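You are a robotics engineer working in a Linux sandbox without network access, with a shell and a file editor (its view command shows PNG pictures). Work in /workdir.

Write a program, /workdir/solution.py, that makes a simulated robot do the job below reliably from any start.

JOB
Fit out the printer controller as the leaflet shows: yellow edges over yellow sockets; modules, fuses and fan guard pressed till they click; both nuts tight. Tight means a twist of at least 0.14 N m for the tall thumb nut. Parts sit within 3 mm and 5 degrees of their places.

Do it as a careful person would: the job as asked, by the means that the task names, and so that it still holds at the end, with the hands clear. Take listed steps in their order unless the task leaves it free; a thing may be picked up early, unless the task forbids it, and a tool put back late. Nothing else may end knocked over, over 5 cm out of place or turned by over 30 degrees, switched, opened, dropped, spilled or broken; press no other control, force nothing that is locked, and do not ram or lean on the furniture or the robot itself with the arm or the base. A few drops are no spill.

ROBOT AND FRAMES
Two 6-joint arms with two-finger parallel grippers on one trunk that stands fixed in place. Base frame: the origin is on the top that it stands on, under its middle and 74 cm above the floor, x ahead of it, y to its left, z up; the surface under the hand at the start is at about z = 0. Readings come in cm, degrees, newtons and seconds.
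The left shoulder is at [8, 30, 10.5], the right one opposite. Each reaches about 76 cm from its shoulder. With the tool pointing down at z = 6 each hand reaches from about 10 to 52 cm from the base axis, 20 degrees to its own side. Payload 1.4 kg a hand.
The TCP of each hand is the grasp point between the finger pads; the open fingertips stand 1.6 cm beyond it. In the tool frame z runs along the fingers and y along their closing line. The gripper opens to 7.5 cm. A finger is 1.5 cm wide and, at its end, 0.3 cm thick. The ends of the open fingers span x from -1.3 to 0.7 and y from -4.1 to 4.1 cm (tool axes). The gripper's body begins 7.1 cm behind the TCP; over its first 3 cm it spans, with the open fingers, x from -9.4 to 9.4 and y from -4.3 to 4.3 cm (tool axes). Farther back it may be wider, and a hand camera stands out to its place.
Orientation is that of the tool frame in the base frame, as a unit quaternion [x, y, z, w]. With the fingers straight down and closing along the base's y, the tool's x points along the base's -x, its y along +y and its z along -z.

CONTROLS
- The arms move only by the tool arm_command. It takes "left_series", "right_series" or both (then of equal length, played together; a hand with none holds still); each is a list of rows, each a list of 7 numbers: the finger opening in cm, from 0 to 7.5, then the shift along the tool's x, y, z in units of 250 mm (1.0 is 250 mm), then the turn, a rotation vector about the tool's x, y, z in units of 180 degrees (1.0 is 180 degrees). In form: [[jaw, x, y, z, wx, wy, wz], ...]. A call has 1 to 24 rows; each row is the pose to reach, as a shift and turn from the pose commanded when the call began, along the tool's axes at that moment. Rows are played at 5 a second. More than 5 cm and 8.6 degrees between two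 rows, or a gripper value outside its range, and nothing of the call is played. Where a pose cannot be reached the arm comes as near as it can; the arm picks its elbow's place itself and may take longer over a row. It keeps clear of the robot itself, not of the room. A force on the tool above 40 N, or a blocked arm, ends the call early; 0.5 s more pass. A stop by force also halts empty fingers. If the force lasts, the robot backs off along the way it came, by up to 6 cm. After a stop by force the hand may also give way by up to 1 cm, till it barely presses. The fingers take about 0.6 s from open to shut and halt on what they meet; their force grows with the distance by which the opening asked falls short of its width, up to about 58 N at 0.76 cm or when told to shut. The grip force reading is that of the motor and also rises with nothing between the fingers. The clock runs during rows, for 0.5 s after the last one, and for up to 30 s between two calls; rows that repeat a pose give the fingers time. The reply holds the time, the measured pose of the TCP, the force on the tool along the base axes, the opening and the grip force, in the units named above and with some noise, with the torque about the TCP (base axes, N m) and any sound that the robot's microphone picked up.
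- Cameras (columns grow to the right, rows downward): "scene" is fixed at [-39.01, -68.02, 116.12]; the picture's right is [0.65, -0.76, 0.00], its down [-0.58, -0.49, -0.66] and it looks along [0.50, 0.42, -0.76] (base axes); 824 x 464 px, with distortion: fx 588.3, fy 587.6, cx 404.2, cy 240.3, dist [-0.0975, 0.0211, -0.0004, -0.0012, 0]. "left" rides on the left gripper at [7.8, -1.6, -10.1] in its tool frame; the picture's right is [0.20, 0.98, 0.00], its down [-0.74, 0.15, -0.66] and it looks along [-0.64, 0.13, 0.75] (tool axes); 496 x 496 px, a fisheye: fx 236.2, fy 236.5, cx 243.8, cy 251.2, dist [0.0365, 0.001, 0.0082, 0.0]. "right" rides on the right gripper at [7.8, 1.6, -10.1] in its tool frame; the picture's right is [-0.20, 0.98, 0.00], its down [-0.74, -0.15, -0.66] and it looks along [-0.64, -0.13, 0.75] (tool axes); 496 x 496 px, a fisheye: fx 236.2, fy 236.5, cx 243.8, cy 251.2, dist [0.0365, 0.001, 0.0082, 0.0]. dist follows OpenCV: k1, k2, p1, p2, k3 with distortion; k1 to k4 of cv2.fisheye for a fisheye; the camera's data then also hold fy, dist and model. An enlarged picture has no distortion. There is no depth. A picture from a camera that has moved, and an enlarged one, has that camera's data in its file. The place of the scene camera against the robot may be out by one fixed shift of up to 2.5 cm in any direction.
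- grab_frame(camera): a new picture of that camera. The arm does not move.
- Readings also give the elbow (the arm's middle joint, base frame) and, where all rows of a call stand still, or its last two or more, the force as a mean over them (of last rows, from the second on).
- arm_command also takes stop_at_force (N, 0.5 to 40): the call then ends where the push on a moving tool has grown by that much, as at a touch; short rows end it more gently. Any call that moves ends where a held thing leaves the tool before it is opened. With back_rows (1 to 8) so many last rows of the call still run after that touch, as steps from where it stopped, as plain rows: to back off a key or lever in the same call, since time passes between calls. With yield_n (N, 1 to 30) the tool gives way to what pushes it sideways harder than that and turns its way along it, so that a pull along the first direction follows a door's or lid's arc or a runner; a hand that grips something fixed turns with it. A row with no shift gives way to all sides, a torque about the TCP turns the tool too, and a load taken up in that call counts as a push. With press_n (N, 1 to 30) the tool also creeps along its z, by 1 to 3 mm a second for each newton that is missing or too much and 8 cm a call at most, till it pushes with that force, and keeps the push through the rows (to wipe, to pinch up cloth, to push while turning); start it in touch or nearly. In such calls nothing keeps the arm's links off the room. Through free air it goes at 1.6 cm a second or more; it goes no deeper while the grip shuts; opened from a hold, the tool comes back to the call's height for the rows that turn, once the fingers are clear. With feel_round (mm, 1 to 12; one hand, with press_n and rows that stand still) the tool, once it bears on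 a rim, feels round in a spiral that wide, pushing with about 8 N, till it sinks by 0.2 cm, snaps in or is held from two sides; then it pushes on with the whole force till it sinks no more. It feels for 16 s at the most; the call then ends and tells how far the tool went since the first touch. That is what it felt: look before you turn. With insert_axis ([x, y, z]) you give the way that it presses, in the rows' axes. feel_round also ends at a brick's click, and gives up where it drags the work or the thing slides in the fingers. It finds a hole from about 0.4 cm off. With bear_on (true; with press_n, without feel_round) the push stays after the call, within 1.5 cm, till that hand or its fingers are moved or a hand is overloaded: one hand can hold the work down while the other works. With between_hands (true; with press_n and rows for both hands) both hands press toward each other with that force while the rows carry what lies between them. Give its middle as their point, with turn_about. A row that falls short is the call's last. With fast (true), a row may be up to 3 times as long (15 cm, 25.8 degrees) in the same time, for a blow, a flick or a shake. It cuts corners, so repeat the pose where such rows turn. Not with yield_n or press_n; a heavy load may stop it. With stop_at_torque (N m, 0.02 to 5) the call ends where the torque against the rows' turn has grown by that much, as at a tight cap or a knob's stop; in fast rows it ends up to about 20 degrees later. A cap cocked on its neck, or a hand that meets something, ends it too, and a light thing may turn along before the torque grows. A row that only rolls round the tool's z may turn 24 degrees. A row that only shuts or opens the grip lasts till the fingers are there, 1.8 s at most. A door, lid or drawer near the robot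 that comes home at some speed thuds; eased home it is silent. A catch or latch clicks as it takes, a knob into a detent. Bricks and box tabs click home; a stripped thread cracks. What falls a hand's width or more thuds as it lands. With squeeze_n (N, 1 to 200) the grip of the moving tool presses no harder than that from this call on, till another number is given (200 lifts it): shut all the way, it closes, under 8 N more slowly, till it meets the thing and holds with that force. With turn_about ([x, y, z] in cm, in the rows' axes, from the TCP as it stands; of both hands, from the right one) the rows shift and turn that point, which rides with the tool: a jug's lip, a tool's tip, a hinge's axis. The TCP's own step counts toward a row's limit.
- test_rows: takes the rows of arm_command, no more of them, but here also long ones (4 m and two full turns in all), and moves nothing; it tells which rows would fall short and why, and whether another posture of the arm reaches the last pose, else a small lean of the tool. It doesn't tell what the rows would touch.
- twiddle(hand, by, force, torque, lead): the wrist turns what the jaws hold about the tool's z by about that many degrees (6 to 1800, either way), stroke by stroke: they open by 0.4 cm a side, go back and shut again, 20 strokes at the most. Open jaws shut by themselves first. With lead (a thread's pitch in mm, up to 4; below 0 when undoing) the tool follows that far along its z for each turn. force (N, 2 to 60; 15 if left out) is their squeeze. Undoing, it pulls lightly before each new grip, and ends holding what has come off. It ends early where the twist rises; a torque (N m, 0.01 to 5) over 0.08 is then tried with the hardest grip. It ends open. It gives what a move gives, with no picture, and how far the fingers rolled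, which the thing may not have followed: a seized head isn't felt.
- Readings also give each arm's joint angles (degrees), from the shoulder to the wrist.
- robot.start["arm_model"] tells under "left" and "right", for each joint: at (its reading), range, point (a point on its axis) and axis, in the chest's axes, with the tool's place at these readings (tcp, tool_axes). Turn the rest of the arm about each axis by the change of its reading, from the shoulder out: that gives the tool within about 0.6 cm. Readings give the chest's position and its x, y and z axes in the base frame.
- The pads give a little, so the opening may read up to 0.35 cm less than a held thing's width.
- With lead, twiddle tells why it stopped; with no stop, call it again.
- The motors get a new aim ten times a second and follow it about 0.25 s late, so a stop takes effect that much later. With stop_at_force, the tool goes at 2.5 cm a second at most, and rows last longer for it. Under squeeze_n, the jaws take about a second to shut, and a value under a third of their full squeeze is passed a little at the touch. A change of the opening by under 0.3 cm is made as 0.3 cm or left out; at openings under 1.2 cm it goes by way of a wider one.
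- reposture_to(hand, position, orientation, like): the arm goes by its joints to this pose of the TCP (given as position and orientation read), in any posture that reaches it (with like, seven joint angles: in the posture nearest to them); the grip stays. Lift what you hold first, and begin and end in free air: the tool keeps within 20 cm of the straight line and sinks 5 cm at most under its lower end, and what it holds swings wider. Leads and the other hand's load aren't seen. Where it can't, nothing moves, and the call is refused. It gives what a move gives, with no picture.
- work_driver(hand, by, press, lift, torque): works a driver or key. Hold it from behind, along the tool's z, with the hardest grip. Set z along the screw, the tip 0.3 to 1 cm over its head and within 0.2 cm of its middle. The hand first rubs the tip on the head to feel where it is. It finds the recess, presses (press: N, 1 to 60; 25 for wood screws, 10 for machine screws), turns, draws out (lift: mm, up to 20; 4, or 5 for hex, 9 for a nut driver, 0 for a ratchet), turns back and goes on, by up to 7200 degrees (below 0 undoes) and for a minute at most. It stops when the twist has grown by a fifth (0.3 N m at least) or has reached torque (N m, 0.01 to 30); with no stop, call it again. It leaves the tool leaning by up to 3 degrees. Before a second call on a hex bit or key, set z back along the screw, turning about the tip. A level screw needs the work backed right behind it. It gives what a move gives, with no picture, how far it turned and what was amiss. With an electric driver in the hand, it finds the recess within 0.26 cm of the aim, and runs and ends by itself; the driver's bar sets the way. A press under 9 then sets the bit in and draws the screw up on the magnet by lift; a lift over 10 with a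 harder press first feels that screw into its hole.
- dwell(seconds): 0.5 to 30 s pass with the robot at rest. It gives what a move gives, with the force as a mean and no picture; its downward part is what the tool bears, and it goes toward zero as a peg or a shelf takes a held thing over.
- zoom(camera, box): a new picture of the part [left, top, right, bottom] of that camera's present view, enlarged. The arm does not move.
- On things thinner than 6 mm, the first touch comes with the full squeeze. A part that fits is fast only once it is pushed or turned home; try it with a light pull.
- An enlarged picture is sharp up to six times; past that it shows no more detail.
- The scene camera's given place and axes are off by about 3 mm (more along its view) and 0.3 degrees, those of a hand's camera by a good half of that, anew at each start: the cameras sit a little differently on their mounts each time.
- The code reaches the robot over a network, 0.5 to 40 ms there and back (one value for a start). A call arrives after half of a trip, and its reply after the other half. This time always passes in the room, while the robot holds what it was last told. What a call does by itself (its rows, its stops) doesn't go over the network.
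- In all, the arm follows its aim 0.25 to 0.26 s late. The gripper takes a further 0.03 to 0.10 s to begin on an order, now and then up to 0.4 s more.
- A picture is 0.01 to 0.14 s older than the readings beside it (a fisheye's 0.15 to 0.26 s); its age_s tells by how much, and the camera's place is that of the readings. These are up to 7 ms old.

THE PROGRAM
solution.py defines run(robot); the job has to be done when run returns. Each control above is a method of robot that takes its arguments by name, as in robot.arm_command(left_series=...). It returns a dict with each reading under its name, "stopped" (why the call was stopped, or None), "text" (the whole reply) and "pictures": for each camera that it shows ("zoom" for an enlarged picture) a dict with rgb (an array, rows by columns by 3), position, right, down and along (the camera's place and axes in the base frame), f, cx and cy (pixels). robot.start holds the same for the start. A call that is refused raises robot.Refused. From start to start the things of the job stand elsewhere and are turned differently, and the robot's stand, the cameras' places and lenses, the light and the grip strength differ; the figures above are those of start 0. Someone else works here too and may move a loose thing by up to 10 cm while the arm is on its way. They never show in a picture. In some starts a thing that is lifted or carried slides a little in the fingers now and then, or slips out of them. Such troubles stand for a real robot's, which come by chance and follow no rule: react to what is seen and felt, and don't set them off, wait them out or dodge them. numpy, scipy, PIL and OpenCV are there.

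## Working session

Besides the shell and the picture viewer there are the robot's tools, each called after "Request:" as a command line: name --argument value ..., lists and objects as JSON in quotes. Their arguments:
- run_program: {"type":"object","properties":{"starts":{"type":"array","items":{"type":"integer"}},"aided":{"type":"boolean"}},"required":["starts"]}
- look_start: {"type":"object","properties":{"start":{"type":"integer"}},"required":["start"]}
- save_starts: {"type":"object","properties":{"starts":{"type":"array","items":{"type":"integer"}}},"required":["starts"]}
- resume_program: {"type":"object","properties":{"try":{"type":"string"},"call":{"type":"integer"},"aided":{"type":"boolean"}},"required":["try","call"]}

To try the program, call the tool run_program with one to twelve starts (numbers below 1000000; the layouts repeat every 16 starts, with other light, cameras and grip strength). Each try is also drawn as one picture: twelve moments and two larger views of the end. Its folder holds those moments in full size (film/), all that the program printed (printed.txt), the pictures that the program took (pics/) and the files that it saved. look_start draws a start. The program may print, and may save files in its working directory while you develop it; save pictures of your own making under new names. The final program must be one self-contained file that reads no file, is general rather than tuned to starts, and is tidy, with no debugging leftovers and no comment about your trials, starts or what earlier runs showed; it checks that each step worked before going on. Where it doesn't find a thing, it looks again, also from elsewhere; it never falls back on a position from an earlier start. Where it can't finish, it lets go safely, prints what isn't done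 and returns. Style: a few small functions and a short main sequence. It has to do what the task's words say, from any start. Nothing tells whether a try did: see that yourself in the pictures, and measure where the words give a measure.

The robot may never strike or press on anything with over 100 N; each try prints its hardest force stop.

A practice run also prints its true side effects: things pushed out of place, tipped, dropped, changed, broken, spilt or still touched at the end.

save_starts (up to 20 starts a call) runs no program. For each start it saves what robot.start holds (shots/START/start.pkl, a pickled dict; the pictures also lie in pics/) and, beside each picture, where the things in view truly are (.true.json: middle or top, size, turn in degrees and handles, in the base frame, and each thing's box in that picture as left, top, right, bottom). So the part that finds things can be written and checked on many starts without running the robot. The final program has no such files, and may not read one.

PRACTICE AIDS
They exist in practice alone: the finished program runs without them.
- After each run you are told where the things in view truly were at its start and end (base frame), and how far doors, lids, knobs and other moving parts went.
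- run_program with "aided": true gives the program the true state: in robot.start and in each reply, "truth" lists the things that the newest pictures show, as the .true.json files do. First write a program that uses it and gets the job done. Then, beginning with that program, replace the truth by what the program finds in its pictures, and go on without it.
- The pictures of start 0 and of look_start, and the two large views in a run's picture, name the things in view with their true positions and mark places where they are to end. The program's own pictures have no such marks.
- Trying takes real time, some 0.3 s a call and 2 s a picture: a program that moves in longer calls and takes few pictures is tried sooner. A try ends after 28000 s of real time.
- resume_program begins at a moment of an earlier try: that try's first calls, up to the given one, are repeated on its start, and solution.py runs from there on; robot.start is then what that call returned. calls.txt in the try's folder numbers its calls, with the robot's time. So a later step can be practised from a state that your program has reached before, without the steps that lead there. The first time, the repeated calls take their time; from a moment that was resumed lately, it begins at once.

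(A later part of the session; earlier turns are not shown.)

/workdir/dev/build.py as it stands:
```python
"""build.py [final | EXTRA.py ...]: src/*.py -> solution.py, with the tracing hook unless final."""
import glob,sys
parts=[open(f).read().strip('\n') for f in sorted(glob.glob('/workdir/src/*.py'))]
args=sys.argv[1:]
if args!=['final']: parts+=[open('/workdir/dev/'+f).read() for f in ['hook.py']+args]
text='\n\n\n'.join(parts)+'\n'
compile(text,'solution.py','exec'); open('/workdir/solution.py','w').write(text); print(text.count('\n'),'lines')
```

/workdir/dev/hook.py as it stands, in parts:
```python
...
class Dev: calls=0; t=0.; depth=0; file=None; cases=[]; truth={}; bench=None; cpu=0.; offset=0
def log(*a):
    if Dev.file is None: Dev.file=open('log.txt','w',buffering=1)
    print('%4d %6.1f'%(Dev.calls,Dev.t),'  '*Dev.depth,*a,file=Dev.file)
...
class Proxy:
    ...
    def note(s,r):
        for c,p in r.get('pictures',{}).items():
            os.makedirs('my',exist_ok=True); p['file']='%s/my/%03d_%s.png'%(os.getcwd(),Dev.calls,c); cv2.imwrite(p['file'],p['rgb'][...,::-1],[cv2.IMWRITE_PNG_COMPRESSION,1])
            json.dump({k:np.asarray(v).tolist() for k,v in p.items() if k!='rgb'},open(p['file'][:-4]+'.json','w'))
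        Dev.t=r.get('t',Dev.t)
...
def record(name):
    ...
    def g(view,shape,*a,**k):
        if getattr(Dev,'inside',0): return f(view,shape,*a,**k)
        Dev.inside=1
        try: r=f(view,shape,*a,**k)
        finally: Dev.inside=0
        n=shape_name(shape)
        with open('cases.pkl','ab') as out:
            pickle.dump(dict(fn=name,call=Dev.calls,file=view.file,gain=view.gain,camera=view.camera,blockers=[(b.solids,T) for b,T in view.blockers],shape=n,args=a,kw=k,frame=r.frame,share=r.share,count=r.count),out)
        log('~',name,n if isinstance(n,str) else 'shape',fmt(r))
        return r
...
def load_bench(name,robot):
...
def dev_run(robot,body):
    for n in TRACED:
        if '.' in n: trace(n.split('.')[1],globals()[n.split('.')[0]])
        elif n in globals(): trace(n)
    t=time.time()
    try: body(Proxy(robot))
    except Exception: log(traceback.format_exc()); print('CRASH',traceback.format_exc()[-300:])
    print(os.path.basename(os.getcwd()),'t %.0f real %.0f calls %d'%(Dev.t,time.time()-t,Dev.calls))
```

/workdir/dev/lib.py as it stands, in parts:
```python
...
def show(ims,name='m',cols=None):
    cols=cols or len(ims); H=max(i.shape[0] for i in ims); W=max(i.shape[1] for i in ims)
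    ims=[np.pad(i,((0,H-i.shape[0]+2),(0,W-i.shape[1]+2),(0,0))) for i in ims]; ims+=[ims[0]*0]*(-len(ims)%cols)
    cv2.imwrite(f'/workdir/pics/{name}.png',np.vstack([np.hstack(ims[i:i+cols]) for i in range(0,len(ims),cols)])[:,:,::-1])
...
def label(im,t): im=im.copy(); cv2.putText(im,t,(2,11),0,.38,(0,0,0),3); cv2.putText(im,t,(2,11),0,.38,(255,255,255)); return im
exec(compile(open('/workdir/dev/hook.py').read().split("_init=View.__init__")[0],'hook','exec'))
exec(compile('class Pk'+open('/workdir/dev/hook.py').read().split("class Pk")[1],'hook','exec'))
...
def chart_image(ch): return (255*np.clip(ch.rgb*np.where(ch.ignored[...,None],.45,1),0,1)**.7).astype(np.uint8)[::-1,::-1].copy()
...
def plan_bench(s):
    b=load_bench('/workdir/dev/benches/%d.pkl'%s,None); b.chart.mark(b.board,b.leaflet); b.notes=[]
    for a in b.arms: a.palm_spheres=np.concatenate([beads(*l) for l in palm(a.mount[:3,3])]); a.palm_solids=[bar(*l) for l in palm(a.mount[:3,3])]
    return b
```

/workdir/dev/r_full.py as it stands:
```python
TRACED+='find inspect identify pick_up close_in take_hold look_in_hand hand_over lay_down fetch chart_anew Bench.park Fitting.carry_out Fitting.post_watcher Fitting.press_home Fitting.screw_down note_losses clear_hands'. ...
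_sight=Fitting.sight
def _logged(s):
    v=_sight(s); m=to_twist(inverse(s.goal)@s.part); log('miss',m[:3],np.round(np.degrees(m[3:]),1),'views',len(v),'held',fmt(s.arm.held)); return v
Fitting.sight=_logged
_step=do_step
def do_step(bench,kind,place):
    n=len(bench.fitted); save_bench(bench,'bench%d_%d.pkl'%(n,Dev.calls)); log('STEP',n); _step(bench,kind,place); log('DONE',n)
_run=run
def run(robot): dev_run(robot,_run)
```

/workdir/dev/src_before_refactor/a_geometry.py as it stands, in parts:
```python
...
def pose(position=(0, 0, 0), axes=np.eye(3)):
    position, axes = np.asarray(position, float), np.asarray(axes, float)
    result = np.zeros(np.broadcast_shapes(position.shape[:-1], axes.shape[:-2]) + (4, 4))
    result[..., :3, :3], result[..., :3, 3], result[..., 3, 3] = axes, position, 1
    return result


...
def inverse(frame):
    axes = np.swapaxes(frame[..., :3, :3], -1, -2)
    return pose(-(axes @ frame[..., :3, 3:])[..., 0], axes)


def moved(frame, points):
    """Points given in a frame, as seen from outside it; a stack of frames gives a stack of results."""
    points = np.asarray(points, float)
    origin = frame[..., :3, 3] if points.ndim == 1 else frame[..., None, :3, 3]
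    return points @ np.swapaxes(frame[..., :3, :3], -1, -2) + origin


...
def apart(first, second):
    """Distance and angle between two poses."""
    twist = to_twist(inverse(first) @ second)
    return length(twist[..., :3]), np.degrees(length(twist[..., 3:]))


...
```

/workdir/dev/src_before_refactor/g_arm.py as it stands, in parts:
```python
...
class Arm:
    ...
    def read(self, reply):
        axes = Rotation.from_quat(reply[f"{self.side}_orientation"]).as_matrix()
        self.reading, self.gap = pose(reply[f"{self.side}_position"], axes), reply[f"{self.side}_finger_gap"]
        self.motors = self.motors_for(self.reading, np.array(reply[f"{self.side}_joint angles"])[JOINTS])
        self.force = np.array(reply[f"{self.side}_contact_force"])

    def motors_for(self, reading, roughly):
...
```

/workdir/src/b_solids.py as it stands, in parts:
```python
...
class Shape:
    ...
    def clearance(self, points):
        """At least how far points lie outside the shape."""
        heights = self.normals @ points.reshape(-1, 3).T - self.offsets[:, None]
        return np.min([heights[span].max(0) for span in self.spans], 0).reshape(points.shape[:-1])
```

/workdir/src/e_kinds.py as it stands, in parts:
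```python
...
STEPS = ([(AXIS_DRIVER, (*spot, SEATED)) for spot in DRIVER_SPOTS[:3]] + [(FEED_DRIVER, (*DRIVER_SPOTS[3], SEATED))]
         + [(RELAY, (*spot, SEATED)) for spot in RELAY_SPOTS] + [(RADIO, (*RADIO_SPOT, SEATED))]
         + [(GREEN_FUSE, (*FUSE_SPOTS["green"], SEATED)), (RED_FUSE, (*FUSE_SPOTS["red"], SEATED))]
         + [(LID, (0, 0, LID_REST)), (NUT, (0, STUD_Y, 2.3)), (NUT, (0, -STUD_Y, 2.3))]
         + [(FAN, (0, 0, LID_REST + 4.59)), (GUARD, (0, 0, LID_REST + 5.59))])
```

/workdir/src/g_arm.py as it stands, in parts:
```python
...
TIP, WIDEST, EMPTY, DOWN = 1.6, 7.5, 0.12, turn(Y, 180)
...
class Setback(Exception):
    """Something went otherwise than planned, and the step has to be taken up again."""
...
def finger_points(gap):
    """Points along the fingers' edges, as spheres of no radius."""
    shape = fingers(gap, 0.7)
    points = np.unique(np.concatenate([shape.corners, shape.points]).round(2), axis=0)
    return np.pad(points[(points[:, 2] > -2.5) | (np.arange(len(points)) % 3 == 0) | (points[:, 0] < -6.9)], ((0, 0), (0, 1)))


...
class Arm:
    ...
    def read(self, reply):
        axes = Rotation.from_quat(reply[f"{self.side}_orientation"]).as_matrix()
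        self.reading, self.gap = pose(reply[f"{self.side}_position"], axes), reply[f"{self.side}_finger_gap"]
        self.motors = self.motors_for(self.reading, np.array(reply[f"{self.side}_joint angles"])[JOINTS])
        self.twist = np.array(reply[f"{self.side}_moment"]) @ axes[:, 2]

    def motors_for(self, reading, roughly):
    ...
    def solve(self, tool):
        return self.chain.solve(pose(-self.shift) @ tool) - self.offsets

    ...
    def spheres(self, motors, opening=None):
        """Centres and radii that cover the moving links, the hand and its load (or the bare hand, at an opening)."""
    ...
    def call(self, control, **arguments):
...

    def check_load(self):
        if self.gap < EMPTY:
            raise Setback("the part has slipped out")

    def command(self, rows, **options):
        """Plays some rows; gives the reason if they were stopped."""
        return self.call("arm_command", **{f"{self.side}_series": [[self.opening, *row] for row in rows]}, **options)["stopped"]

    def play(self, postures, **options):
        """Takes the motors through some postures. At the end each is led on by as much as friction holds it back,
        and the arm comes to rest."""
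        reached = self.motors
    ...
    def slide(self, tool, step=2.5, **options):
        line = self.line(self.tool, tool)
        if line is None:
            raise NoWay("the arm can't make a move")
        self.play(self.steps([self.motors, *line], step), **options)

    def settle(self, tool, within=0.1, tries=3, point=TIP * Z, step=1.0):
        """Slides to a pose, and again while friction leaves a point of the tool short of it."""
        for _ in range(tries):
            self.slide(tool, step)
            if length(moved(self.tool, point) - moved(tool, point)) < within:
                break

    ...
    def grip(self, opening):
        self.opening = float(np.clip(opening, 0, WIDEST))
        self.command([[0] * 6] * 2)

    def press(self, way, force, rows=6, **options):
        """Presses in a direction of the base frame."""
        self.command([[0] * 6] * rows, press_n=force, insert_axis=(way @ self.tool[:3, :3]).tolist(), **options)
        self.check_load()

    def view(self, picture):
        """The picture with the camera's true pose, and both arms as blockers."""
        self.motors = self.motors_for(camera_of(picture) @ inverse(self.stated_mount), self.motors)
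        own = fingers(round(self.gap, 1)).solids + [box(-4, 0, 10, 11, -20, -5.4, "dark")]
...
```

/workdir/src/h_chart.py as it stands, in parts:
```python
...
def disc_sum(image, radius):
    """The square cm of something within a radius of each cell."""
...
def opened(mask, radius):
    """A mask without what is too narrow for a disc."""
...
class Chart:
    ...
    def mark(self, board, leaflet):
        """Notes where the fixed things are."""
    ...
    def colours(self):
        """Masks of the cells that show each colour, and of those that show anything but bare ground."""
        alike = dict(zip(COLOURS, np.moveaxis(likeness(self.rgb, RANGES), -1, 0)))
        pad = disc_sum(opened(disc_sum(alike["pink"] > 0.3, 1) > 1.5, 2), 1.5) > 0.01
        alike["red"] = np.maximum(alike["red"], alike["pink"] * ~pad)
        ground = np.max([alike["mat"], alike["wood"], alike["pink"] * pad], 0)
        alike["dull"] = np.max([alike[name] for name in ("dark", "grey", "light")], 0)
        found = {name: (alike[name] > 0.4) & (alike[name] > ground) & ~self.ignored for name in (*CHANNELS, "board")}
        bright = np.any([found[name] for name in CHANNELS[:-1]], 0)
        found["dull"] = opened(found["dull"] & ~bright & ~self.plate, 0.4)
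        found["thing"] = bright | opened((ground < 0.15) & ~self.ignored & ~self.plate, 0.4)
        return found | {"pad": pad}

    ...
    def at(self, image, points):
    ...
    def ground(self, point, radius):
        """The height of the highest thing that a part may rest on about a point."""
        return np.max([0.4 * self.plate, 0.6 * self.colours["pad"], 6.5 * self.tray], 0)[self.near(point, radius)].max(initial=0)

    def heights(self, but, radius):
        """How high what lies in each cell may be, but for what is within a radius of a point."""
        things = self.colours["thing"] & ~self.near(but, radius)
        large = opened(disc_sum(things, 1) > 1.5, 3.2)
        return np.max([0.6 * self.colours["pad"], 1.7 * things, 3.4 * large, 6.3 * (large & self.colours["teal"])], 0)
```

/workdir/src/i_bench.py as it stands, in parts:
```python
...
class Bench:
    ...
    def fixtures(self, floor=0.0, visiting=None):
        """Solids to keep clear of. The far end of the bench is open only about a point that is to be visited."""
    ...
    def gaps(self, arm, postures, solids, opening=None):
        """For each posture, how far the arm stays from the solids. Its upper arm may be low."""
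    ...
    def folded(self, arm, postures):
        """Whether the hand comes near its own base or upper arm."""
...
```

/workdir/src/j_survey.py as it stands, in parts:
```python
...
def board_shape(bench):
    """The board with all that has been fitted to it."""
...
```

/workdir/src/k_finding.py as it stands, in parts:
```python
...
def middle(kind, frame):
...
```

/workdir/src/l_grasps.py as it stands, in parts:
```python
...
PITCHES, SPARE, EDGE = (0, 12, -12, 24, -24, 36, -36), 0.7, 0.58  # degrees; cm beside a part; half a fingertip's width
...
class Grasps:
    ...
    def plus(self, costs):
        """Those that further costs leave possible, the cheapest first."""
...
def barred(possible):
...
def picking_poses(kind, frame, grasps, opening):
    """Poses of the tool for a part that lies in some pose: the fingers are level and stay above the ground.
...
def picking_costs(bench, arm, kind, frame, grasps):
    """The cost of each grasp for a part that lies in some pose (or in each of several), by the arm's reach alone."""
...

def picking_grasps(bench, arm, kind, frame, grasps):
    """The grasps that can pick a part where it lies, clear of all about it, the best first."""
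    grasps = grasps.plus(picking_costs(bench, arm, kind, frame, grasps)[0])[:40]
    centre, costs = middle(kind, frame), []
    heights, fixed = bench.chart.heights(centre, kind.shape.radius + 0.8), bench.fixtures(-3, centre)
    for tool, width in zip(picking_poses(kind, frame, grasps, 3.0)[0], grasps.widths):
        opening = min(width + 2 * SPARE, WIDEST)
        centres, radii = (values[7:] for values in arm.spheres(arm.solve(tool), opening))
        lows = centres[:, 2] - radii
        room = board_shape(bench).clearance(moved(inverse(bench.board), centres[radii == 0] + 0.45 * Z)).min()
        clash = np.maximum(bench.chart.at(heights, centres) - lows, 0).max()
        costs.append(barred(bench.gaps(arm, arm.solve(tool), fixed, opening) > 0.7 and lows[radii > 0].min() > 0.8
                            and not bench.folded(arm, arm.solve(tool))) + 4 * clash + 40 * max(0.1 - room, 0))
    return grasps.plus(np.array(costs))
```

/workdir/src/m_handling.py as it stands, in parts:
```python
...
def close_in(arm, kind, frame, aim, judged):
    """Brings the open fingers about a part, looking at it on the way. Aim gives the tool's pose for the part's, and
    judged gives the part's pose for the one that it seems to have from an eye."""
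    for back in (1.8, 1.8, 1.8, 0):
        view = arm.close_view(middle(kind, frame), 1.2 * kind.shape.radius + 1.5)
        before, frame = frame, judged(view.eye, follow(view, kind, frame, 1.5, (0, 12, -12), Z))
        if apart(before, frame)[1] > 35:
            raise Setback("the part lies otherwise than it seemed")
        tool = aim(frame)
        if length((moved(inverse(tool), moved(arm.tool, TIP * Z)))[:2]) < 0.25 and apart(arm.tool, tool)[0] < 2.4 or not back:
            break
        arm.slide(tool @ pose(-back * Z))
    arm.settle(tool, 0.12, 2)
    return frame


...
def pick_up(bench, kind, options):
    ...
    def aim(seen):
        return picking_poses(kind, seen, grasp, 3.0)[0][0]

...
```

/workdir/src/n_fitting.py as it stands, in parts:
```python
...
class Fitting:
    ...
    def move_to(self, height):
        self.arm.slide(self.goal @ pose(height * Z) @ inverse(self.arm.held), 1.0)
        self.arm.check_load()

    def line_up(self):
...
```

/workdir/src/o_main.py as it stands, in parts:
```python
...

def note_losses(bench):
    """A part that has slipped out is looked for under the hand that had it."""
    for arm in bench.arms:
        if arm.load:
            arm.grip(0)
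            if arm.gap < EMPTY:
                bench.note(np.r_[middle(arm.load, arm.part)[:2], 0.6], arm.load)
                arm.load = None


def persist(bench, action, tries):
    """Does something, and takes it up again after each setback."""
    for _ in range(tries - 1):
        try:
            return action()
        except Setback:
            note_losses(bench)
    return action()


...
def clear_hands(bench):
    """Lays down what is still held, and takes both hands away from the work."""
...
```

Request:
run_program --starts '[0,3,4,5]'

```text
start 0: the program ran to its end; ended at 220 s after 106 calls; force stops 0; side effects: cb axis0 is still touched; picture: runs/018_start0/film.png
truly, at the start (base frame, cm): controller lid middle [48.5, -33.7, 3.1], turned 110.0 degrees; cooling fan middle [10.4, -6.1, 0.5], turned -170.0 degrees; axis driver middle [7.0, 6.8, 0.7], turned 106.0 degrees; axis driver middle [41.2, 8.3, 0.7], turned -105.0 degrees; axis driver middle [33.0, 45.3, 0.7], turned -69.0 degrees; feed driver middle [20.9, 34.7, 1.0], turned -177.0 degrees; heater relay middle [16.8, 3.7, 0.8], turned -5.0 degrees; heater relay middle [12.5, 10.3, 0.8], turned -154.0 degrees; radio module middle [33.5, 26.2, 1.4], turned 63.0 degrees; red fuse middle [31.4, 13.0, 0.4], turned -129.0 degrees; green fuse middle [43.6, 15.7, 0.2], turned -80.0 degrees; fan guard middle [23.1, -40.4, 0.4], turned -151.0 degrees; tall thumb nut middle [18.5, -1.9, 1.0], turned 164.0 degrees; tall thumb nut middle [31.3, -23.3, 1.0], turned 96.0 degrees; fuse holder middle [41.0, 27.0, 0.6], turned -90.0 degrees; parts pad middle [27.7, 26.6, 0.3], turned -96.0 degrees
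truly, at the end (base frame, cm): controller lid middle [48.5, -33.7, 3.1], turned 110.0 degrees; cooling fan middle [10.4, -6.1, 0.5], turned -170.0 degrees; axis driver middle [31.7, 5.5, 4.8], turned -90.0 degrees; axis driver middle [41.2, 8.3, 0.7], turned -105.0 degrees; axis driver middle [33.0, 45.3, 0.7], turned -69.0 degrees; feed driver middle [20.9, 34.7, 1.0], turned -177.0 degrees; heater relay middle [16.8, 3.7, 0.8], turned -5.0 degrees; heater relay middle [12.7, 9.7, 0.8], turned -153.0 degrees; radio module middle [33.5, 26.2, 1.4], turned 63.0 degrees; red fuse middle [31.4, 13.0, 0.4], turned -129.0 degrees; green fuse middle [43.6, 15.7, 0.2], turned -80.0 degrees; fan guard middle [23.1, -40.4, 0.4], turned -151.0 degrees; tall thumb nut middle [18.5, -1.9, 1.0], turned 164.0 degrees; tall thumb nut middle [31.3, -23.3, 1.0], turned 96.0 degrees; parts pad middle [27.7, 26.6, 0.3], turned -96.0 degrees; fuse holder middle [41.0, 27.0, 0.6], turned -90.0 degrees
CRASH ~~~~~^^^^^^^^^^^^^^^^^^^^^^^^^^^^^^^^^^^^^^^^^^^^^^^^^^^^^^^^^^^^^^^^^^^^^^^^^^^^^^^^^^^^^^^^^^^^^^^^^^^^^^^^^^^^^^^^^^^^^^^^^^^^^^^^^^^^^^^^^^^^^^^^^^^^^^^^^^^^^^^^^^^^^^^^^^^^^^^^^^^^^^^^^^^^^^^^^^
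_pickle.PicklingError: Can't pickle <class '<run_path>.View'>: import of module '<run_path>' failed

018_start0 t 220 real 302 calls 106

start 3: the program ran to its end; ended at 185 s after 87 calls; force stops 0; side effects: cb axis0 is still touched; picture: runs/018_start3/film.png
truly, at the start (base frame, cm): controller lid middle [52.3, -39.3, 3.1], turned -137.0 degrees; cooling fan middle [33.9, -41.5, 0.5], turned 67.0 degrees; axis driver middle [34.5, 15.4, 0.7], turned -131.0 degrees; axis driver middle [48.0, 14.1, 0.7], turned 150.0 degrees; axis driver middle [44.9, 8.7, 0.7], turned 122.0 degrees; feed driver middle [24.8, 12.3, 0.7], turned -61.0 degrees; heater relay middle [52.4, 28.6, 0.8], turned -97.0 degrees; heater relay middle [50.1, -9.4, 0.8], turned 73.0 degrees; radio module middle [18.6, 17.6, 0.8], turned 93.0 degrees; red fuse middle [29.4, 42.1, 0.2], turned 89.0 degrees; green fuse middle [20.0, 6.1, 0.2], turned -142.0 degrees; fan guard middle [24.9, -23.6, 0.4], turned 13.0 degrees; tall thumb nut middle [17.7, -14.9, 1.0], turned -27.0 degrees; tall thumb nut middle [20.2, -34.5, 1.0], turned 115.0 degrees; parts pad middle [34.0, 27.0, 0.3], turned -90.0 degrees; fuse holder middle [46.0, 27.0, 0.6], turned -90.0 degrees
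truly, at the end (base frame, cm): controller lid middle [52.3, -39.3, 3.1], turned -137.0 degrees; cooling fan middle [33.9, -41.5, 0.5], turned 67.0 degrees; axis driver middle [36.5, 5.5, 4.8], turned -89.0 degrees; axis driver middle [48.0, 14.1, 0.7], turned 150.0 degrees; axis driver middle [44.9, 8.7, 0.7], turned 122.0 degrees; feed driver middle [24.8, 12.3, 0.7], turned -61.0 degrees; heater relay middle [52.4, 28.6, 0.8], turned -97.0 degrees; heater relay middle [50.1, -9.4, 0.8], turned 73.0 degrees; radio module middle [18.6, 17.6, 0.8], turned 93.0 degrees; red fuse middle [29.4, 42.1, 0.2], turned 89.0 degrees; green fuse middle [20.0, 6.1, 0.2], turned -142.0 degrees; fan guard middle [24.9, -23.6, 0.4], turned 13.0 degrees; tall thumb nut middle [17.7, -14.9, 1.0], turned -27.0 degrees; tall thumb nut middle [20.2, -34.5, 1.0], turned 115.0 degrees; parts pad middle [34.0, 27.0, 0.3], turned -90.0 degrees; fuse holder middle [46.0, 27.0, 0.6], turned -90.0 degrees
CRASH ~~~~~^^^^^^^^^^^^^^^^^^^^^^^^^^^^^^^^^^^^^^^^^^^^^^^^^^^^^^^^^^^^^^^^^^^^^^^^^^^^^^^^^^^^^^^^^^^^^^^^^^^^^^^^^^^^^^^^^^^^^^^^^^^^^^^^^^^^^^^^^^^^^^^^^^^^^^^^^^^^^^^^^^^^^^^^^^^^^^^^^^^^^^^^^^^^^^^^^^
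_pickle.PicklingError: Can't pickle <class '<run_path>.View'>: import of module '<run_path>' failed

018_start3 t 185 real 253 calls 87

start 4: the program ran to its end; ended at 210 s after 103 calls; force stops 0; side effects: cb axis2 is still touched; picture: runs/018_start4/film.png
truly, at the start (base frame, cm): controller lid middle [44.6, -26.8, 3.1], turned 1.0 degrees; cooling fan middle [29.2, -20.0, 0.5], turned 80.0 degrees; axis driver middle [33.2, 37.2, 1.3], turned 160.0 degrees; axis driver middle [12.4, 14.8, 0.7], turned -132.0 degrees; axis driver middle [20.7, 24.3, 0.7], turned 156.0 degrees; heater relay middle [33.1, 15.6, 0.8], turned 152.0 degrees; heater relay middle [41.4, 5.3, 1.2], turned 25.0 degrees; radio module middle [19.2, 18.4, 0.8], turned 87.0 degrees; red fuse middle [46.4, 7.1, 0.2], turned 68.0 degrees; green fuse middle [44.9, 11.9, 0.2], turned -127.0 degrees; fan guard middle [33.0, -37.2, 0.4], turned -49.0 degrees; tall thumb nut middle [10.6, -8.5, 1.0], turned 170.0 degrees; tall thumb nut middle [13.1, -2.5, 1.0], turned 143.0 degrees; parts pad middle [34.7, 30.5, 0.3], turned -93.0 degrees; fuse holder middle [46.0, 27.0, 0.6], turned -90.0 degrees; leaflet middle [62.7, 2.5, 13.3], turned -94.0 degrees
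truly, at the end (base frame, cm): controller lid middle [44.6, -26.8, 3.1], turned 1.0 degrees; cooling fan middle [29.2, -20.0, 0.5], turned 80.0 degrees; axis driver middle [33.2, 37.2, 1.3], turned 160.0 degrees; axis driver middle [12.4, 14.8, 0.7], turned -132.0 degrees; axis driver middle [36.6, 5.3, 5.0], turned -89.0 degrees; feed driver middle [16.2, 37.3, 0.7], turned -122.0 degrees; heater relay middle [33.1, 15.6, 0.8], turned 152.0 degrees; heater relay middle [41.4, 5.3, 1.2], turned 25.0 degrees; radio module middle [19.2, 18.4, 0.8], turned 87.0 degrees; red fuse middle [46.4, 7.1, 0.2], turned 68.0 degrees; green fuse middle [44.9, 11.9, 0.2], turned -127.0 degrees; fan guard middle [33.0, -37.2, 0.4], turned -49.0 degrees; tall thumb nut middle [10.6, -8.5, 1.0], turned 170.0 degrees; tall thumb nut middle [13.1, -2.5, 1.0], turned 143.0 degrees; fuse holder middle [46.0, 27.0, 0.6], turned -90.0 degrees; leaflet middle [62.7, 2.5, 13.3], turned -94.0 degrees
CRASH ~~~~~^^^^^^^^^^^^^^^^^^^^^^^^^^^^^^^^^^^^^^^^^^^^^^^^^^^^^^^^^^^^^^^^^^^^^^^^^^^^^^^^^^^^^^^^^^^^^^^^^^^^^^^^^^^^^^^^^^^^^^^^^^^^^^^^^^^^^^^^^^^^^^^^^^^^^^^^^^^^^^^^^^^^^^^^^^^^^^^^^^^^^^^^^^^^^^^^^^
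_pickle.PicklingError: Can't pickle <class '<run_path>.View'>: import of module '<run_path>' failed

018_start4 t 209 real 295 calls 103

start 5: the program ran to its end; ended at 172 s after 83 calls; force stops 0; side effects: cb axis2 is still touched; picture: runs/018_start5/film.png
truly, at the start (base frame, cm): controller lid middle [54.5, -48.1, 3.1], turned -88.0 degrees; cooling fan middle [26.6, -48.3, 0.5], turned -165.0 degrees; axis driver middle [44.2, 7.1, 0.7], turned -169.0 degrees; axis driver middle [44.5, 30.9, 0.7], turned 64.0 degrees; axis driver middle [44.1, -2.0, 1.0], turned -33.0 degrees; feed driver middle [27.0, 25.7, 1.1], turned -153.0 degrees; heater relay middle [37.4, 21.9, 1.4], turned -16.0 degrees; heater relay middle [20.0, 22.3, 0.8], turned 51.0 degrees; radio module middle [26.0, 30.7, 0.8], turned -178.0 degrees; red fuse middle [19.8, -5.0, 0.2], turned 94.0 degrees; green fuse middle [13.2, 4.0, 0.2], turned -82.0 degrees; fan guard middle [21.5, -21.1, 0.4], turned -18.0 degrees; tall thumb nut middle [40.6, -35.2, 1.0], turned 170.0 degrees; tall thumb nut middle [20.0, -37.2, 1.0], turned 116.0 degrees; parts pad middle [34.2, 17.2, 0.3], turned -89.0 degrees; fuse holder middle [46.0, 17.0, 0.6], turned -90.0 degrees
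truly, at the end (base frame, cm): controller lid middle [54.5, -48.1, 3.1], turned -88.0 degrees; cooling fan middle [26.6, -48.3, 0.5], turned -165.0 degrees; axis driver middle [44.2, 7.1, 0.7], turned -169.0 degrees; axis driver middle [44.5, 30.9, 0.7], turned 64.0 degrees; axis driver middle [36.9, -4.2, 4.6], turned -90.0 degrees; feed driver middle [27.0, 25.7, 1.1], turned -153.0 degrees; heater relay middle [37.4, 21.9, 1.4], turned -16.0 degrees; heater relay middle [20.0, 22.3, 0.8], turned 51.0 degrees; radio module middle [26.0, 30.7, 0.8], turned -178.0 degrees; red fuse middle [19.8, -5.0, 0.2], turned 94.0 degrees; green fuse middle [13.2, 4.0, 0.2], turned -82.0 degrees; fan guard middle [21.5, -21.1, 0.4], turned -18.0 degrees; tall thumb nut middle [40.6, -35.2, 1.0], turned 170.0 degrees; tall thumb nut middle [20.0, -37.2, 1.0], turned 116.0 degrees; parts pad middle [34.2, 17.2, 0.3], turned -89.0 degrees; leaflet middle [60.7, -7.4, 13.3], turned -93.0 degrees
CRASH ~~~~~^^^^^^^^^^^^^^^^^^^^^^^^^^^^^^^^^^^^^^^^^^^^^^^^^^^^^^^^^^^^^^^^^^^^^^^^^^^^^^^^^^^^^^^^^^^^^^^^^^^^^^^^^^^^^^^^^^^^^^^^^^^^^^^^^^^^^^^^^^^^^^^^^^^^^^^^^^^^^^^^^^^^^^^^^^^^^^^^^^^^^^^^^^^^^^^^^^
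_pickle.PicklingError: Can't pickle <class '<run_path>.View'>: import of module '<run_path>' failed

018_start5 t 172 real 238 calls 83
```

```bash
cd /workdir; python - <<'EOF'
s=open('dev/hook.py').read()
s=s.replace('''        with open('cases.pkl','ab') as out:
            pickle.dump(dict(fn=name,call=Dev.calls,file=view.file,gain=view.gain,camera=view.camera,blockers=[(b.solids,T) for b,T in view.blockers],shape=n,args=a,kw=k,frame=r.frame,share=r.share,count=r.count),out)
''','''        vd=lambda view: dict(file=view.file,gain=view.gain,camera=view.camera,blockers=[(b.solids,T) for b,T in view.blockers])
        also=[vd(v) for v in a[3]] if name=='fit' and len(a)>3 else []
        with open('cases.pkl','ab') as out:
            pickle.dump(dict(fn=name,call=Dev.calls,**vd(view),also=also,shape=n,args=a[:3] if also else a,kw=k,frame=r.frame,share=r.share,count=r.count),out)
''')
s=s.replace("print('CRASH',traceback.format_exc()[-300:])","print('CRASH',traceback.format_exc().strip().split('\\n')[-1][:200])")
s=s.replace("log('~',name,n if","log('~',name+'2'*bool(also),n if")
open('dev/hook.py','w').write(s)
EOF
cat > dev/res <<'EOF'
#!/bin/bash
# usage: res RUN STEP [steps to do, python list] : builds a solution that resumes from that bench; prints the call number
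cd /workdir; f=$(ls runs/$1/bench$2_*.pkl | tail -1); c=${f##*_}; c=${c%.pkl}
cat > dev/r_res.py <<EOT
def _resumed(robot):
    bench=load_bench('/workdir/$f',robot); Dev.calls=$c
    for a in bench.arms: a.read(robot.start)
    try:
        for n in ${3:-range(len(bench.fitted),14)}: do_step(bench,*STEPS[n])
    except (Setback,Missing) as e: print('stopped',e)
    clear_hands(bench)
def run(robot): dev_run(robot,_resumed)
EOT
python dev/build.py r_full.py r_res.py; echo call $c
EOF
chmod +x dev/res; sed -i "s/n=len(bench.fitted); save_bench/n=STEPS.index((kind,place)); save_bench/" dev/r_full.py; dev/lg 018_start3 52 90 'zzz' 150; dev/res 018_start3 0 '[0,7,6]'
```

```text
52 r 12 j7.50 g7.50 f0 p [ 38.36 -58.03 22.91] F [-2 2 -1] 
53 STEP 0
53 fetch axis driver (2.60, 5.40, 1.53) 
53 pick_up axis driver 
53 find axis driver
53 inspect left axis driver [34.25 15. .6 ]
54 l 14 j7.50 g7.50 f0 p [34.91 14.74 11.42] F [-3 2 -2] 
55 identify left axis driver [34.25 15.25 .6 ]
56 ~ search axis driver <[35.40 16.48 .79 z(-.63 -.76 -.18)] .60>
56 ~ search relay <[35.39 16.71 .79 z(-.48 -.81 -.32)] .23>
56 ~ search radio <[34.20 14.37 -.95 z(.74 .66 -.11)] .07>
56 ~ search thumb nut <[34.70 15.66 -.67 z(-.37 -.07 .93)] .15>
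56 ~ search fan <[34.45 17.17 .59 z(.01 -1.00 -.05)] .61>
56 = identify (axis driver, [35.38 16.48 .83 z(-.63 -.76 -.18)])
56 = inspect [35.38 16.48 .83 z(-.63 -.76 -.18)]
56 = find (left, [35.38 16.48 .83 z(-.63 -.76 -.18)])
57 l 17 j3.43 g3.46 f0 p [34.59 15.56 4.85] F [-3 0 0] 
57 take_hold left axis driver [35.38 16.48 .83 z(-.63 -.76 -.18)] 2.03 
57 close_in left axis driver [35.38 16.48 .83 z(-.63 -.76 -.18)] 
58 ~ track axis driver <[35.31 16.40 .91 z(-.65 -.74 -.17)] .55>
58 ~ fit axis driver <[35.31 16.41 .90 z(-.65 -.74 -.17)] .46>
59 l 6 j3.43 g3.46 f0 p [34.58 15.79 3.55] F [1 1 0] 
60 ~ track axis driver <[35.27 16.35 .85 z(-.65 -.74 -.17)] .52>
60 ~ fit axis driver <[35.27 16.34 .85 z(-.65 -.74 -.16)] .45>
61 l 7 j3.43 g3.46 f0 p [34.37 16.06 2.08] F [ 2 -1 12] 
62 l 6 j3.43 g3.46 f0 p [34.37 16.02 2.08] F [ 1 0 11] 
62 = close_in [35.27 16.35 .85 z(-.65 -.74 -.17)]
63 l 2 j.00 g2.00 f56 p [33.86 16.29 2.04] F [-2 1 10] 
64 l 7 j.00 g2.00 f56 p [34.73 16.05 4.73] F [ 0 0 -1] 
64 = pick_up left
64 look_in_hand left
65 ~ track axis driver <[34.80 16.62 3.01 z(-.68 -.71 .19)] .13>
65 ~ search axis driver <[35.08 15.82 3.38 z(-.92 -.38 .11)] .60>
65 ~ fit axis driver <[35.08 15.82 3.38 z(-.92 -.38 .11)] .50>
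65 hand_over left (2.60, 5.40, 1.53)
66 l 14 j.00 g2.00 f56 p [34.91 18.97 13.49] F [ 2 -1 0] 
66 look_in_hand left
67 ~ track axis driver <[34.81 17.90 12.12 z(-.88 -.19 .43)] .68>
67 ~ fit axis driver <[34.81 17.90 12.12 z(-.88 -.19 .43)] .56>
68 r 22 j2.47 g2.45 f0 p [ 47.21 -19.27 18.9 ] F [1 0 1] 
69 r 22 j2.47 g2.45 f0 p [30.11 15.18 16.22] F [-1 -1 1] 
69 take_hold right axis driver [34.82 17.91 12.16 z(-.88 -.19 .43)] 1.07 
69 close_in right axis driver [34.82 17.91 12.16 z(-.88 -.19 .43)] 
70 ~ track axis driver <[35.25 17.65 12.97 z(-.88 -.19 .43)] .38>
70 ~ search axis driver <[35.25 17.64 12.97 z(-.89 -.18 .42)] .39>
70 ~ fit axis driver <[35.22 17.63 13.00 z(-.89 -.18 .42)] .34>
71 r 7 j2.47 g2.45 f0 p [32.45 16.11 14.93] F [-1 -3 0] 
72 ~ track axis driver <[35.24 17.68 12.92 z(-.89 -.18 .42)] .44>
72 ~ fit axis driver <[35.22 17.67 12.93 z(-.89 -.19 .42)] .38>
73 r 6 j2.47 g2.45 f0 p [32.14 16.4 14.86] F [-1 -3 1] 
74 ~ track axis driver <[35.00 17.80 12.96 z(-.89 -.18 .42)] .44>
74 ~ fit axis driver <[34.98 17.80 12.97 z(-.88 -.19 .43)] .38>
75 r 7 j2.47 g2.43 f0 p [33.08 17.11 13.55] F [-1 -2 0] 
76 r 6 j2.47 g2.43 f0 p [33.13 17.15 13.56] F [0 1 0] 
76 = close_in [35.07 18.06 12.60 z(-.88 -.19 .43)]
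77 r 2 j.00 g.94 f56 p [33.14 17.19 13.57] F [0 0 0] 
78 l 2 j3.10 g3.10 f0 p [34.96 18.93 13.45] F [ 2 1 -1] 
79 l 7 j3.10 g3.10 f0 p [34.38 22.41 17.1 ] F [-2 -1 0] 
79 = hand_over True
79 look_in_hand right
80 ~ track axis driver <[35.34 17.93 12.99 z(-.89 -.19 .41)] .35>
80 ~ search axis driver <[35.34 17.93 12.99 z(-.89 -.19 .41)] .36>
80 ~ fit axis driver <[35.34 17.93 12.98 z(-.89 -.19 .41)] .31>
80 = fetch (right, [36.81 5.39 1.53 z(.00 .00 1.00)])
80 carry_out 
80 park left
81 l 17 j3.10 g3.10 f0 p [27.33 39.36 21.65] F [ 0 -1 0] 
82 r 15 j.00 g.94 f56 p [35.91 5.3 12.14] F [0 2 0] 
83 r 14 j.00 g.94 f56 p [36.88 4.68 6.69] F [-2 -2 0] 
83 post_watcher 
84 l 12 j3.10 g3.10 f0 p [29.94 25.61 13.67] F [-1 1 1] 
85 l 11 j3.10 g3.10 f0 p [27.71 17.2 10.85] F [0 1 1] 
86 ~ track shape <[34.32 -.02 .18 z(.00 -.01 1.00)] .58>
86 ~ fit axis driver <[36.82 5.45 3.93 z(.00 -.01 1.00)] .50>
87 ~ track shape <[34.05 -.01 -.15 z(.00 -.01 1.00)] .52>
87 ~ track axis driver <[36.90 5.36 3.88 z(.00 -.00 1.00)] .43>
87 Traceback (most recent call last):
2043 lines
call 53
```

```bash
cd /workdir/dev; export OMP_NUM_THREADS=1; python cs.py 330 3 018_start3:58 018_start3:60 018_start3:65; grep -E "^ +(58|60|61|62|63|64|65) " ../runs/018_start3/log.txt | cut -c1-220; grep -E "^(61|63)" ../runs/018_start3/calls.txt | cut -c1-300
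```

```text
  58  128.8          ~ track axis driver <[35.31 16.40 0.91 z(-0.65 -0.74 -0.17) x(-0.75 0.66 -0.00)] share 0.55 n 657>
  58  128.8          ~ fit axis driver <[35.31 16.41 0.90 z(-0.65 -0.74 -0.17) x(0.75 -0.66 0.01)] share 0.46 n 692>
  60  130.8          ~ track axis driver <[35.27 16.35 0.85 z(-0.65 -0.74 -0.17) x(-0.75 0.66 -0.01)] share 0.52 n 657>
  60  130.8          ~ fit axis driver <[35.27 16.34 0.85 z(-0.65 -0.74 -0.16) x(0.75 -0.66 0.01)] share 0.45 n 689>
  61  133.0          . arm l 7  jaw 3.43 gap 3.46 grip 0 p [34.37 16.06  2.08] F [ 2 -1 12]   
  62  134.8          . arm l 6  jaw 3.43 gap 3.46 grip 0 p [34.37 16.02  2.08] F [ 1  0 11]   
  62  134.8        = close_in [35.27 16.35 0.85 z(-0.65 -0.74 -0.17) x(-0.75 0.66 -0.01)]
  63  135.9        . arm l 2  jaw 0.00 gap 2.00 grip 56 p [33.86 16.29  2.04] F [-2  1 10]   
  64  137.9      . arm l 7  jaw 0.00 gap 2.00 grip 56 p [34.73 16.05  4.73] F [ 0  0 -1]   
  64  137.9    = pick_up left
  64  137.9    look_in_hand left
  65  137.9      ~ track axis driver <[34.80 16.62 3.01 z(-0.68 -0.71 0.19) x(-0.69 0.70 0.19)] share 0.13 n 571>
  65  137.9      ~ search axis driver <[35.08 15.82 3.38 z(-0.92 -0.38 0.11) x(-0.39 0.91 -0.09)] share 0.60 n 656>
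  65  137.9      ~ fit axis driver <[35.08 15.82 3.38 z(-0.92 -0.38 0.11) x(0.39 -0.91 0.09)] share 0.50 n 691>
  65  137.9    hand_over  left (2.60, 5.40, 1.53)
61 133.0 s arm_command
63 135.9 s arm_command
```

View /workdir/pics/m.png

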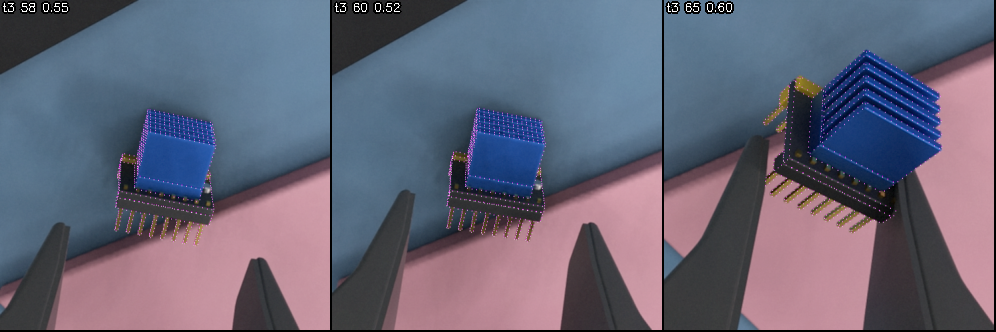

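```bash
cd /workdir; cat > dev/ed.py <<'EOF'
def sub(f,a,b,n=1):
    s=open('/workdir/src/'+f).read(); assert s.count(a)>=1,(f,a); assert n==0 or s.count(a)==n,(f,a,s.count(a)); open('/workdir/src/'+f,'w').write(s.replace(a,b))
def cut(f,a,b,new):
    s=open('/workdir/src/'+f).read(); i=s.index(a); j=s.index(b,i) if b else len(s); open('/workdir/src/'+f,'w').write(s[:i]+new+s[j:])
EOF
cd dev; python - <<'EOF'
from ed import *
sub('h_chart.py','''        pad = disc_sum(opened(disc_sum(alike["pink"] > 0.3, 1) > 1.5, 2), 1.5) > 0.01
''','''        pink = opened(disc_sum(alike["pink"] > 0.3, 1) > 1.5, 2).astype(np.uint8)
        if pink.any():
            cv2.fillConvexPoly(pink, cv2.convexHull(cv2.findNonZero(pink)), 1)
        pad = disc_sum(pink, 1.5) > 0.01
''')
sub('h_chart.py','''        return found | {"pad": pad}''','''        return found | {"pad": pad, "level": np.maximum(0.4 * self.plate, 0.6 * (disc_sum(pink, 0.6) > 0.01))}''')
sub('h_chart.py','''        """Masks of the cells that show each colour, and of those that show anything but bare ground."""''','''        """Masks of the cells that show each colour and of those that show anything but bare ground; the ground's level."""''')
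sub('h_chart.py','''np.max([0.4 * self.plate, 0.6 * self.colours["pad"], 6.5 * self.tray], 0)[''','''np.maximum(self.colours["level"], 6.5 * self.tray)[''')
sub('h_chart.py','''np.max([0.6 * self.colours["pad"], 1.7 * things''','''np.max([1.7 * things''')
sub('g_arm.py','''        self.twist = np.array(reply[f"{self.side}_moment"]) @ axes[:, 2]
''','''        self.force = np.array(reply[f"{self.side}_contact_force"])
''')
sub('g_arm.py','''**options)
        self.check_load()
''','''**options)
''')
sub('g_arm.py','''        if self.gap < EMPTY:
            raise Setback("the part has slipped out")''','''        if self.load and self.gap < EMPTY:
            raise Setback("a part has slipped out")''')
sub('g_arm.py','''        """Plays some rows; gives the reason if they were stopped."""
        return self.call("arm_command", **{f"{self.side}_series": [[self.opening, *row] for row in rows]}, **options)["stopped"]
''','''        """Plays some rows; gives the reason if they were stopped."""
        reply = self.call("arm_command", **{f"{self.side}_series": [[self.opening, *row] for row in rows]}, **options)
        if self.load and self.gap < EMPTY:
            raise Setback("a part has slipped out")
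        return reply["stopped"]
''')
cut('g_arm.py','    def check_load','    def command','')
sub('m_handling.py','    arm.check_load()\n','')
sub('n_fitting.py','        self.arm.check_load()\n','')
sub('n_fitting.py','            arm.check_load()\n','')
sub('n_fitting.py','        arm.check_load()\n','')
cut('o_main.py','def note_losses','def persist','''def note_losses(bench):
    """A part that has slipped out is to be looked for under the hand that had it."""
    for arm in bench.arms:
        if arm.load:
            try:
                arm.grip(0)
            except Setback:
                bench.note(np.r_[middle(arm.load, arm.part)[:2], 0.6], arm.load)
                arm.load = None


''')
sub('m_handling.py','''    arm.settle(tool, 0.12, 2)
    return frame''','''    free = arm.force
    for _ in range(2):
        arm.slide(tool, 1.0)
        if (free - arm.force) @ tool[:3, 2] > 8:
            arm.press(tool[:3, 2], 1, 4)
            break
        if apart(arm.tool, tool)[0] < 0.12:
            break
    return frame''')
cut('l_grasps.py','def picking_grasps',None,'''def picking_pose(bench, kind, frame, grasp):
    """The tool's pose for one grasp, raised if the fingers would meet higher ground beside the part; also by how much."""
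    tool = picking_poses(kind, frame, grasp, 3.0)[0][0]
    points = moved(tool, np.concatenate([finger_points(round(grasp.widths[0] + spare, 1))[:, :3] for spare in (0, 2 * SPARE)]))
    levels = bench.chart.at(bench.chart.colours["level"], points)
    rise = (levels + 0.15 - points[:, 2])[levels > moved(frame, kind.shape.corners)[:, 2].min() + 0.25].max(initial=0)
    return pose(rise * Z) @ tool, rise


def picking_grasps(bench, arm, kind, frame, grasps):
    """The grasps that can pick a part where it lies, clear of all about it, the best first."""
    grasps = grasps.plus(picking_costs(bench, arm, kind, frame, grasps)[0])[:40]
    centre, top, costs = middle(kind, frame), moved(frame, kind.shape.corners)[:, 2].max(), []
    heights, fixed = bench.chart.heights(centre, kind.shape.radius + 0.8), bench.fixtures(-3, centre)
    for k, width in enumerate(grasps.widths):
        (tool, rise), opening = picking_pose(bench, kind, frame, grasps[[k]]), min(width + 2 * SPARE, WIDEST)
        centres, radii = (values[7:] for values in arm.spheres(arm.solve(tool), opening))
        lows = centres[:, 2] - radii
        room = board_shape(bench).clearance(moved(inverse(bench.board), centres[radii == 0] + 0.15 * Z)).min()
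        clash = np.maximum(bench.chart.at(heights, centres) - lows, 0).max()
        costs.append(barred(bench.gaps(arm, arm.solve(tool), fixed, opening) > 0.7 and lows[radii > 0].min() > 0.8
                            and not bench.folded(arm, arm.solve(tool)))
                     + 4 * clash + 40 * max(-room, 0) + 5 * rise + 150 * max(lows.min() + 0.35 - top, 0))
    return grasps.plus(np.array(costs))
''')
sub('m_handling.py','return picking_poses(kind, seen, grasp, 3.0)[0][0]','return picking_pose(bench, kind, seen, grasp)[0]')
EOF
python - <<'EOF'
from lib import *
ims=[]
for s in (0,1,4,9,11,14):
    b=plan_bench(s); im=chart_image(b.chart); lv=b.chart.colours['level'][::-1,::-1]
    e=cv2.morphologyEx((lv*10).astype(np.uint8),cv2.MORPH_GRADIENT,np.ones((2,2)))>0; im[e]=(0,255,0); 
    ys,xs=np.nonzero(lv>.5); c=np.array([ys.mean(),xs.mean()]).astype(int); im=np.pad(im,((80,80),(80,80),(0,0)))[c[0]+10:c[0]+150,c[1]:c[1]+160]; ims.append(cv2.resize(im,None,fx=2,fy=2))
show(ims,cols=3)
EOF
```

```text
Traceback (most recent call last):
  File "<stdin>", line 4, in <module>
  File "/workdir/dev/lib.py", line 59, in plan_bench
    b=load_bench('/workdir/dev/benches/%d.pkl'%s,None); b.chart.mark(b.board,b.leaflet); b.notes=[]
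  File "hook", line 23, in load_bench
    for i,(a,b) in enumerate(zip(x,y)):
     ^^^^^^^^^^^^^^^
FileNotFoundError: [Errno 2] No such file or directory: '/workdir/dev/benches/11.pkl'
```

View /workdir/pics/m.png

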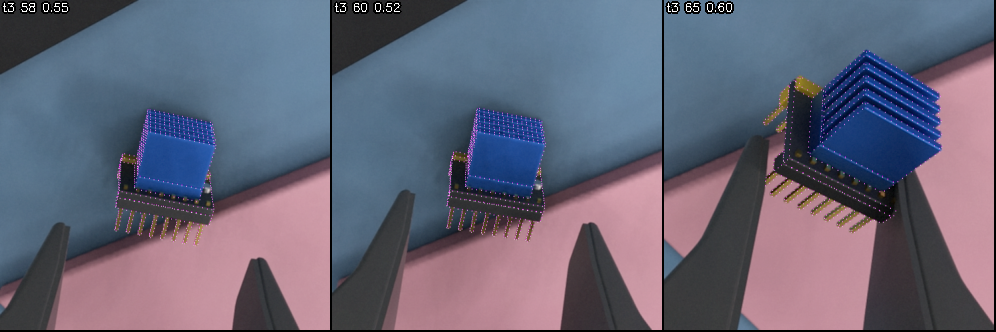

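```bash
cd /workdir/dev; ls benches; python - <<'EOF'
from lib import *
ims=[]
for s in sorted(int(f[:-4]) for f in os.listdir('benches'))[:8]:
    b=plan_bench(s); im=chart_image(b.chart); lv=b.chart.colours['level'][::-1,::-1]
    e=cv2.morphologyEx((lv*10).astype(np.uint8),cv2.MORPH_GRADIENT,np.ones((2,2)))>0; im[e]=(0,255,0); 
    ys,xs=np.nonzero(lv>.5); c=np.array([ys.mean(),xs.mean()]).astype(int); im=np.pad(im,((80,80),(80,80),(0,0)))[c[0]+10:c[0]+150,c[1]:c[1]+160]; ims.append(cv2.resize(im,None,fx=1.6,fy=1.6))
show(ims,cols=4)
EOF
./res 018_start3 0 '[0,7,6]'
```

```text
0.pkl
1.pkl
10.pkl
13.pkl
14.pkl
15.pkl
2.pkl
3.pkl
4.pkl
5.pkl
6.pkl
7.pkl
8.pkl
9.pkl
2058 lines
call 53
```

View /workdir/pics/m.png

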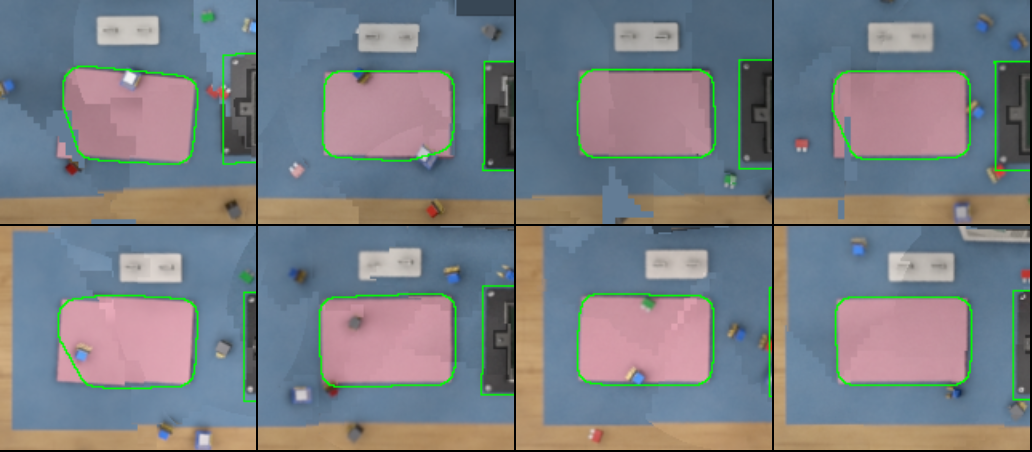

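```bash
cd /workdir/dev; python - <<'EOF'
from ed import *
sub('h_chart.py','cv2.convexHull(cv2.findNonZero(pink)), 1)','cv2.boxPoints(cv2.minAreaRect(cv2.findNonZero(pink))).round().astype(int), 1)')
sub('h_chart.py','(disc_sum(pink, 0.6) > 0.01)','(disc_sum(pink, 0.4) > 0.01)')
sub('h_chart.py','pad = disc_sum(pink, 1.5) > 0.01','pad = disc_sum(pink, 1.1) > 0.01')
EOF
cat >> hook.py <<'EOF'
def patch_bench(b):
    ch=b.chart
    if not hasattr(ch,'tray'): ch.mark(b.board,b.leaflet)
    return b
EOF
./res 018_start3 0 '[0,7,6]'
```

```text
2062 lines
call 53
```

Request:
resume_program --try "018_start3" --call 53

```text
start 3: the program ran to its end; ended at 637 s after 296 calls; force stops 0; side effects: none; picture: runs/019_start3/film.png
truly, at the start (base frame, cm): controller lid middle [52.3, -39.3, 3.1], turned -137.0 degrees; cooling fan middle [33.9, -41.5, 0.5], turned 67.0 degrees; axis driver middle [34.5, 15.4, 0.7], turned -131.0 degrees; axis driver middle [48.0, 14.1, 0.7], turned 150.0 degrees; axis driver middle [44.9, 8.7, 0.7], turned 122.0 degrees; feed driver middle [24.8, 12.3, 0.7], turned -61.0 degrees; heater relay middle [52.4, 28.6, 0.8], turned -97.0 degrees; heater relay middle [50.1, -9.4, 0.8], turned 73.0 degrees; radio module middle [18.6, 17.6, 0.8], turned 93.0 degrees; red fuse middle [29.4, 42.1, 0.2], turned 89.0 degrees; green fuse middle [20.0, 6.1, 0.2], turned -142.0 degrees; fan guard middle [24.9, -23.6, 0.4], turned 13.0 degrees; tall thumb nut middle [17.7, -14.9, 1.0], turned -27.0 degrees; tall thumb nut middle [20.2, -34.5, 1.0], turned 115.0 degrees; parts pad middle [34.0, 27.0, 0.3], turned -90.0 degrees; fuse holder middle [46.0, 27.0, 0.6], turned -90.0 degrees
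truly, at the end (base frame, cm): controller lid middle [52.3, -39.3, 3.1], turned -137.0 degrees; cooling fan middle [33.9, -41.5, 0.5], turned 67.0 degrees; axis driver middle [36.6, 5.4, 2.7], turned -90.0 degrees; axis driver middle [48.0, 14.1, 0.7], turned 150.0 degrees; axis driver middle [44.9, 8.7, 0.7], turned 122.0 degrees; feed driver middle [24.8, 12.3, 0.7], turned -61.0 degrees; heater relay middle [52.4, 28.6, 0.8], turned -97.0 degrees; heater relay middle [50.1, -9.4, 0.8], turned 73.0 degrees; radio module middle [18.6, 17.6, 0.8], turned 93.0 degrees; red fuse middle [29.4, 42.1, 0.2], turned 89.0 degrees; fan guard middle [24.9, -23.6, 0.4], turned 13.0 degrees; tall thumb nut middle [17.7, -14.9, 1.0], turned -27.0 degrees; tall thumb nut middle [20.2, -34.5, 1.0], turned 115.0 degrees; parts pad middle [34.0, 27.0, 0.3], turned -90.0 degrees; fuse holder middle [46.0, 27.0, 0.6], turned -90.0 degrees; filament carton middle [63.0, 60.0, 10.3], turned -87.0 degrees
stopped a part isn't to be found
019_start3 t 637 real 751 calls 349
```

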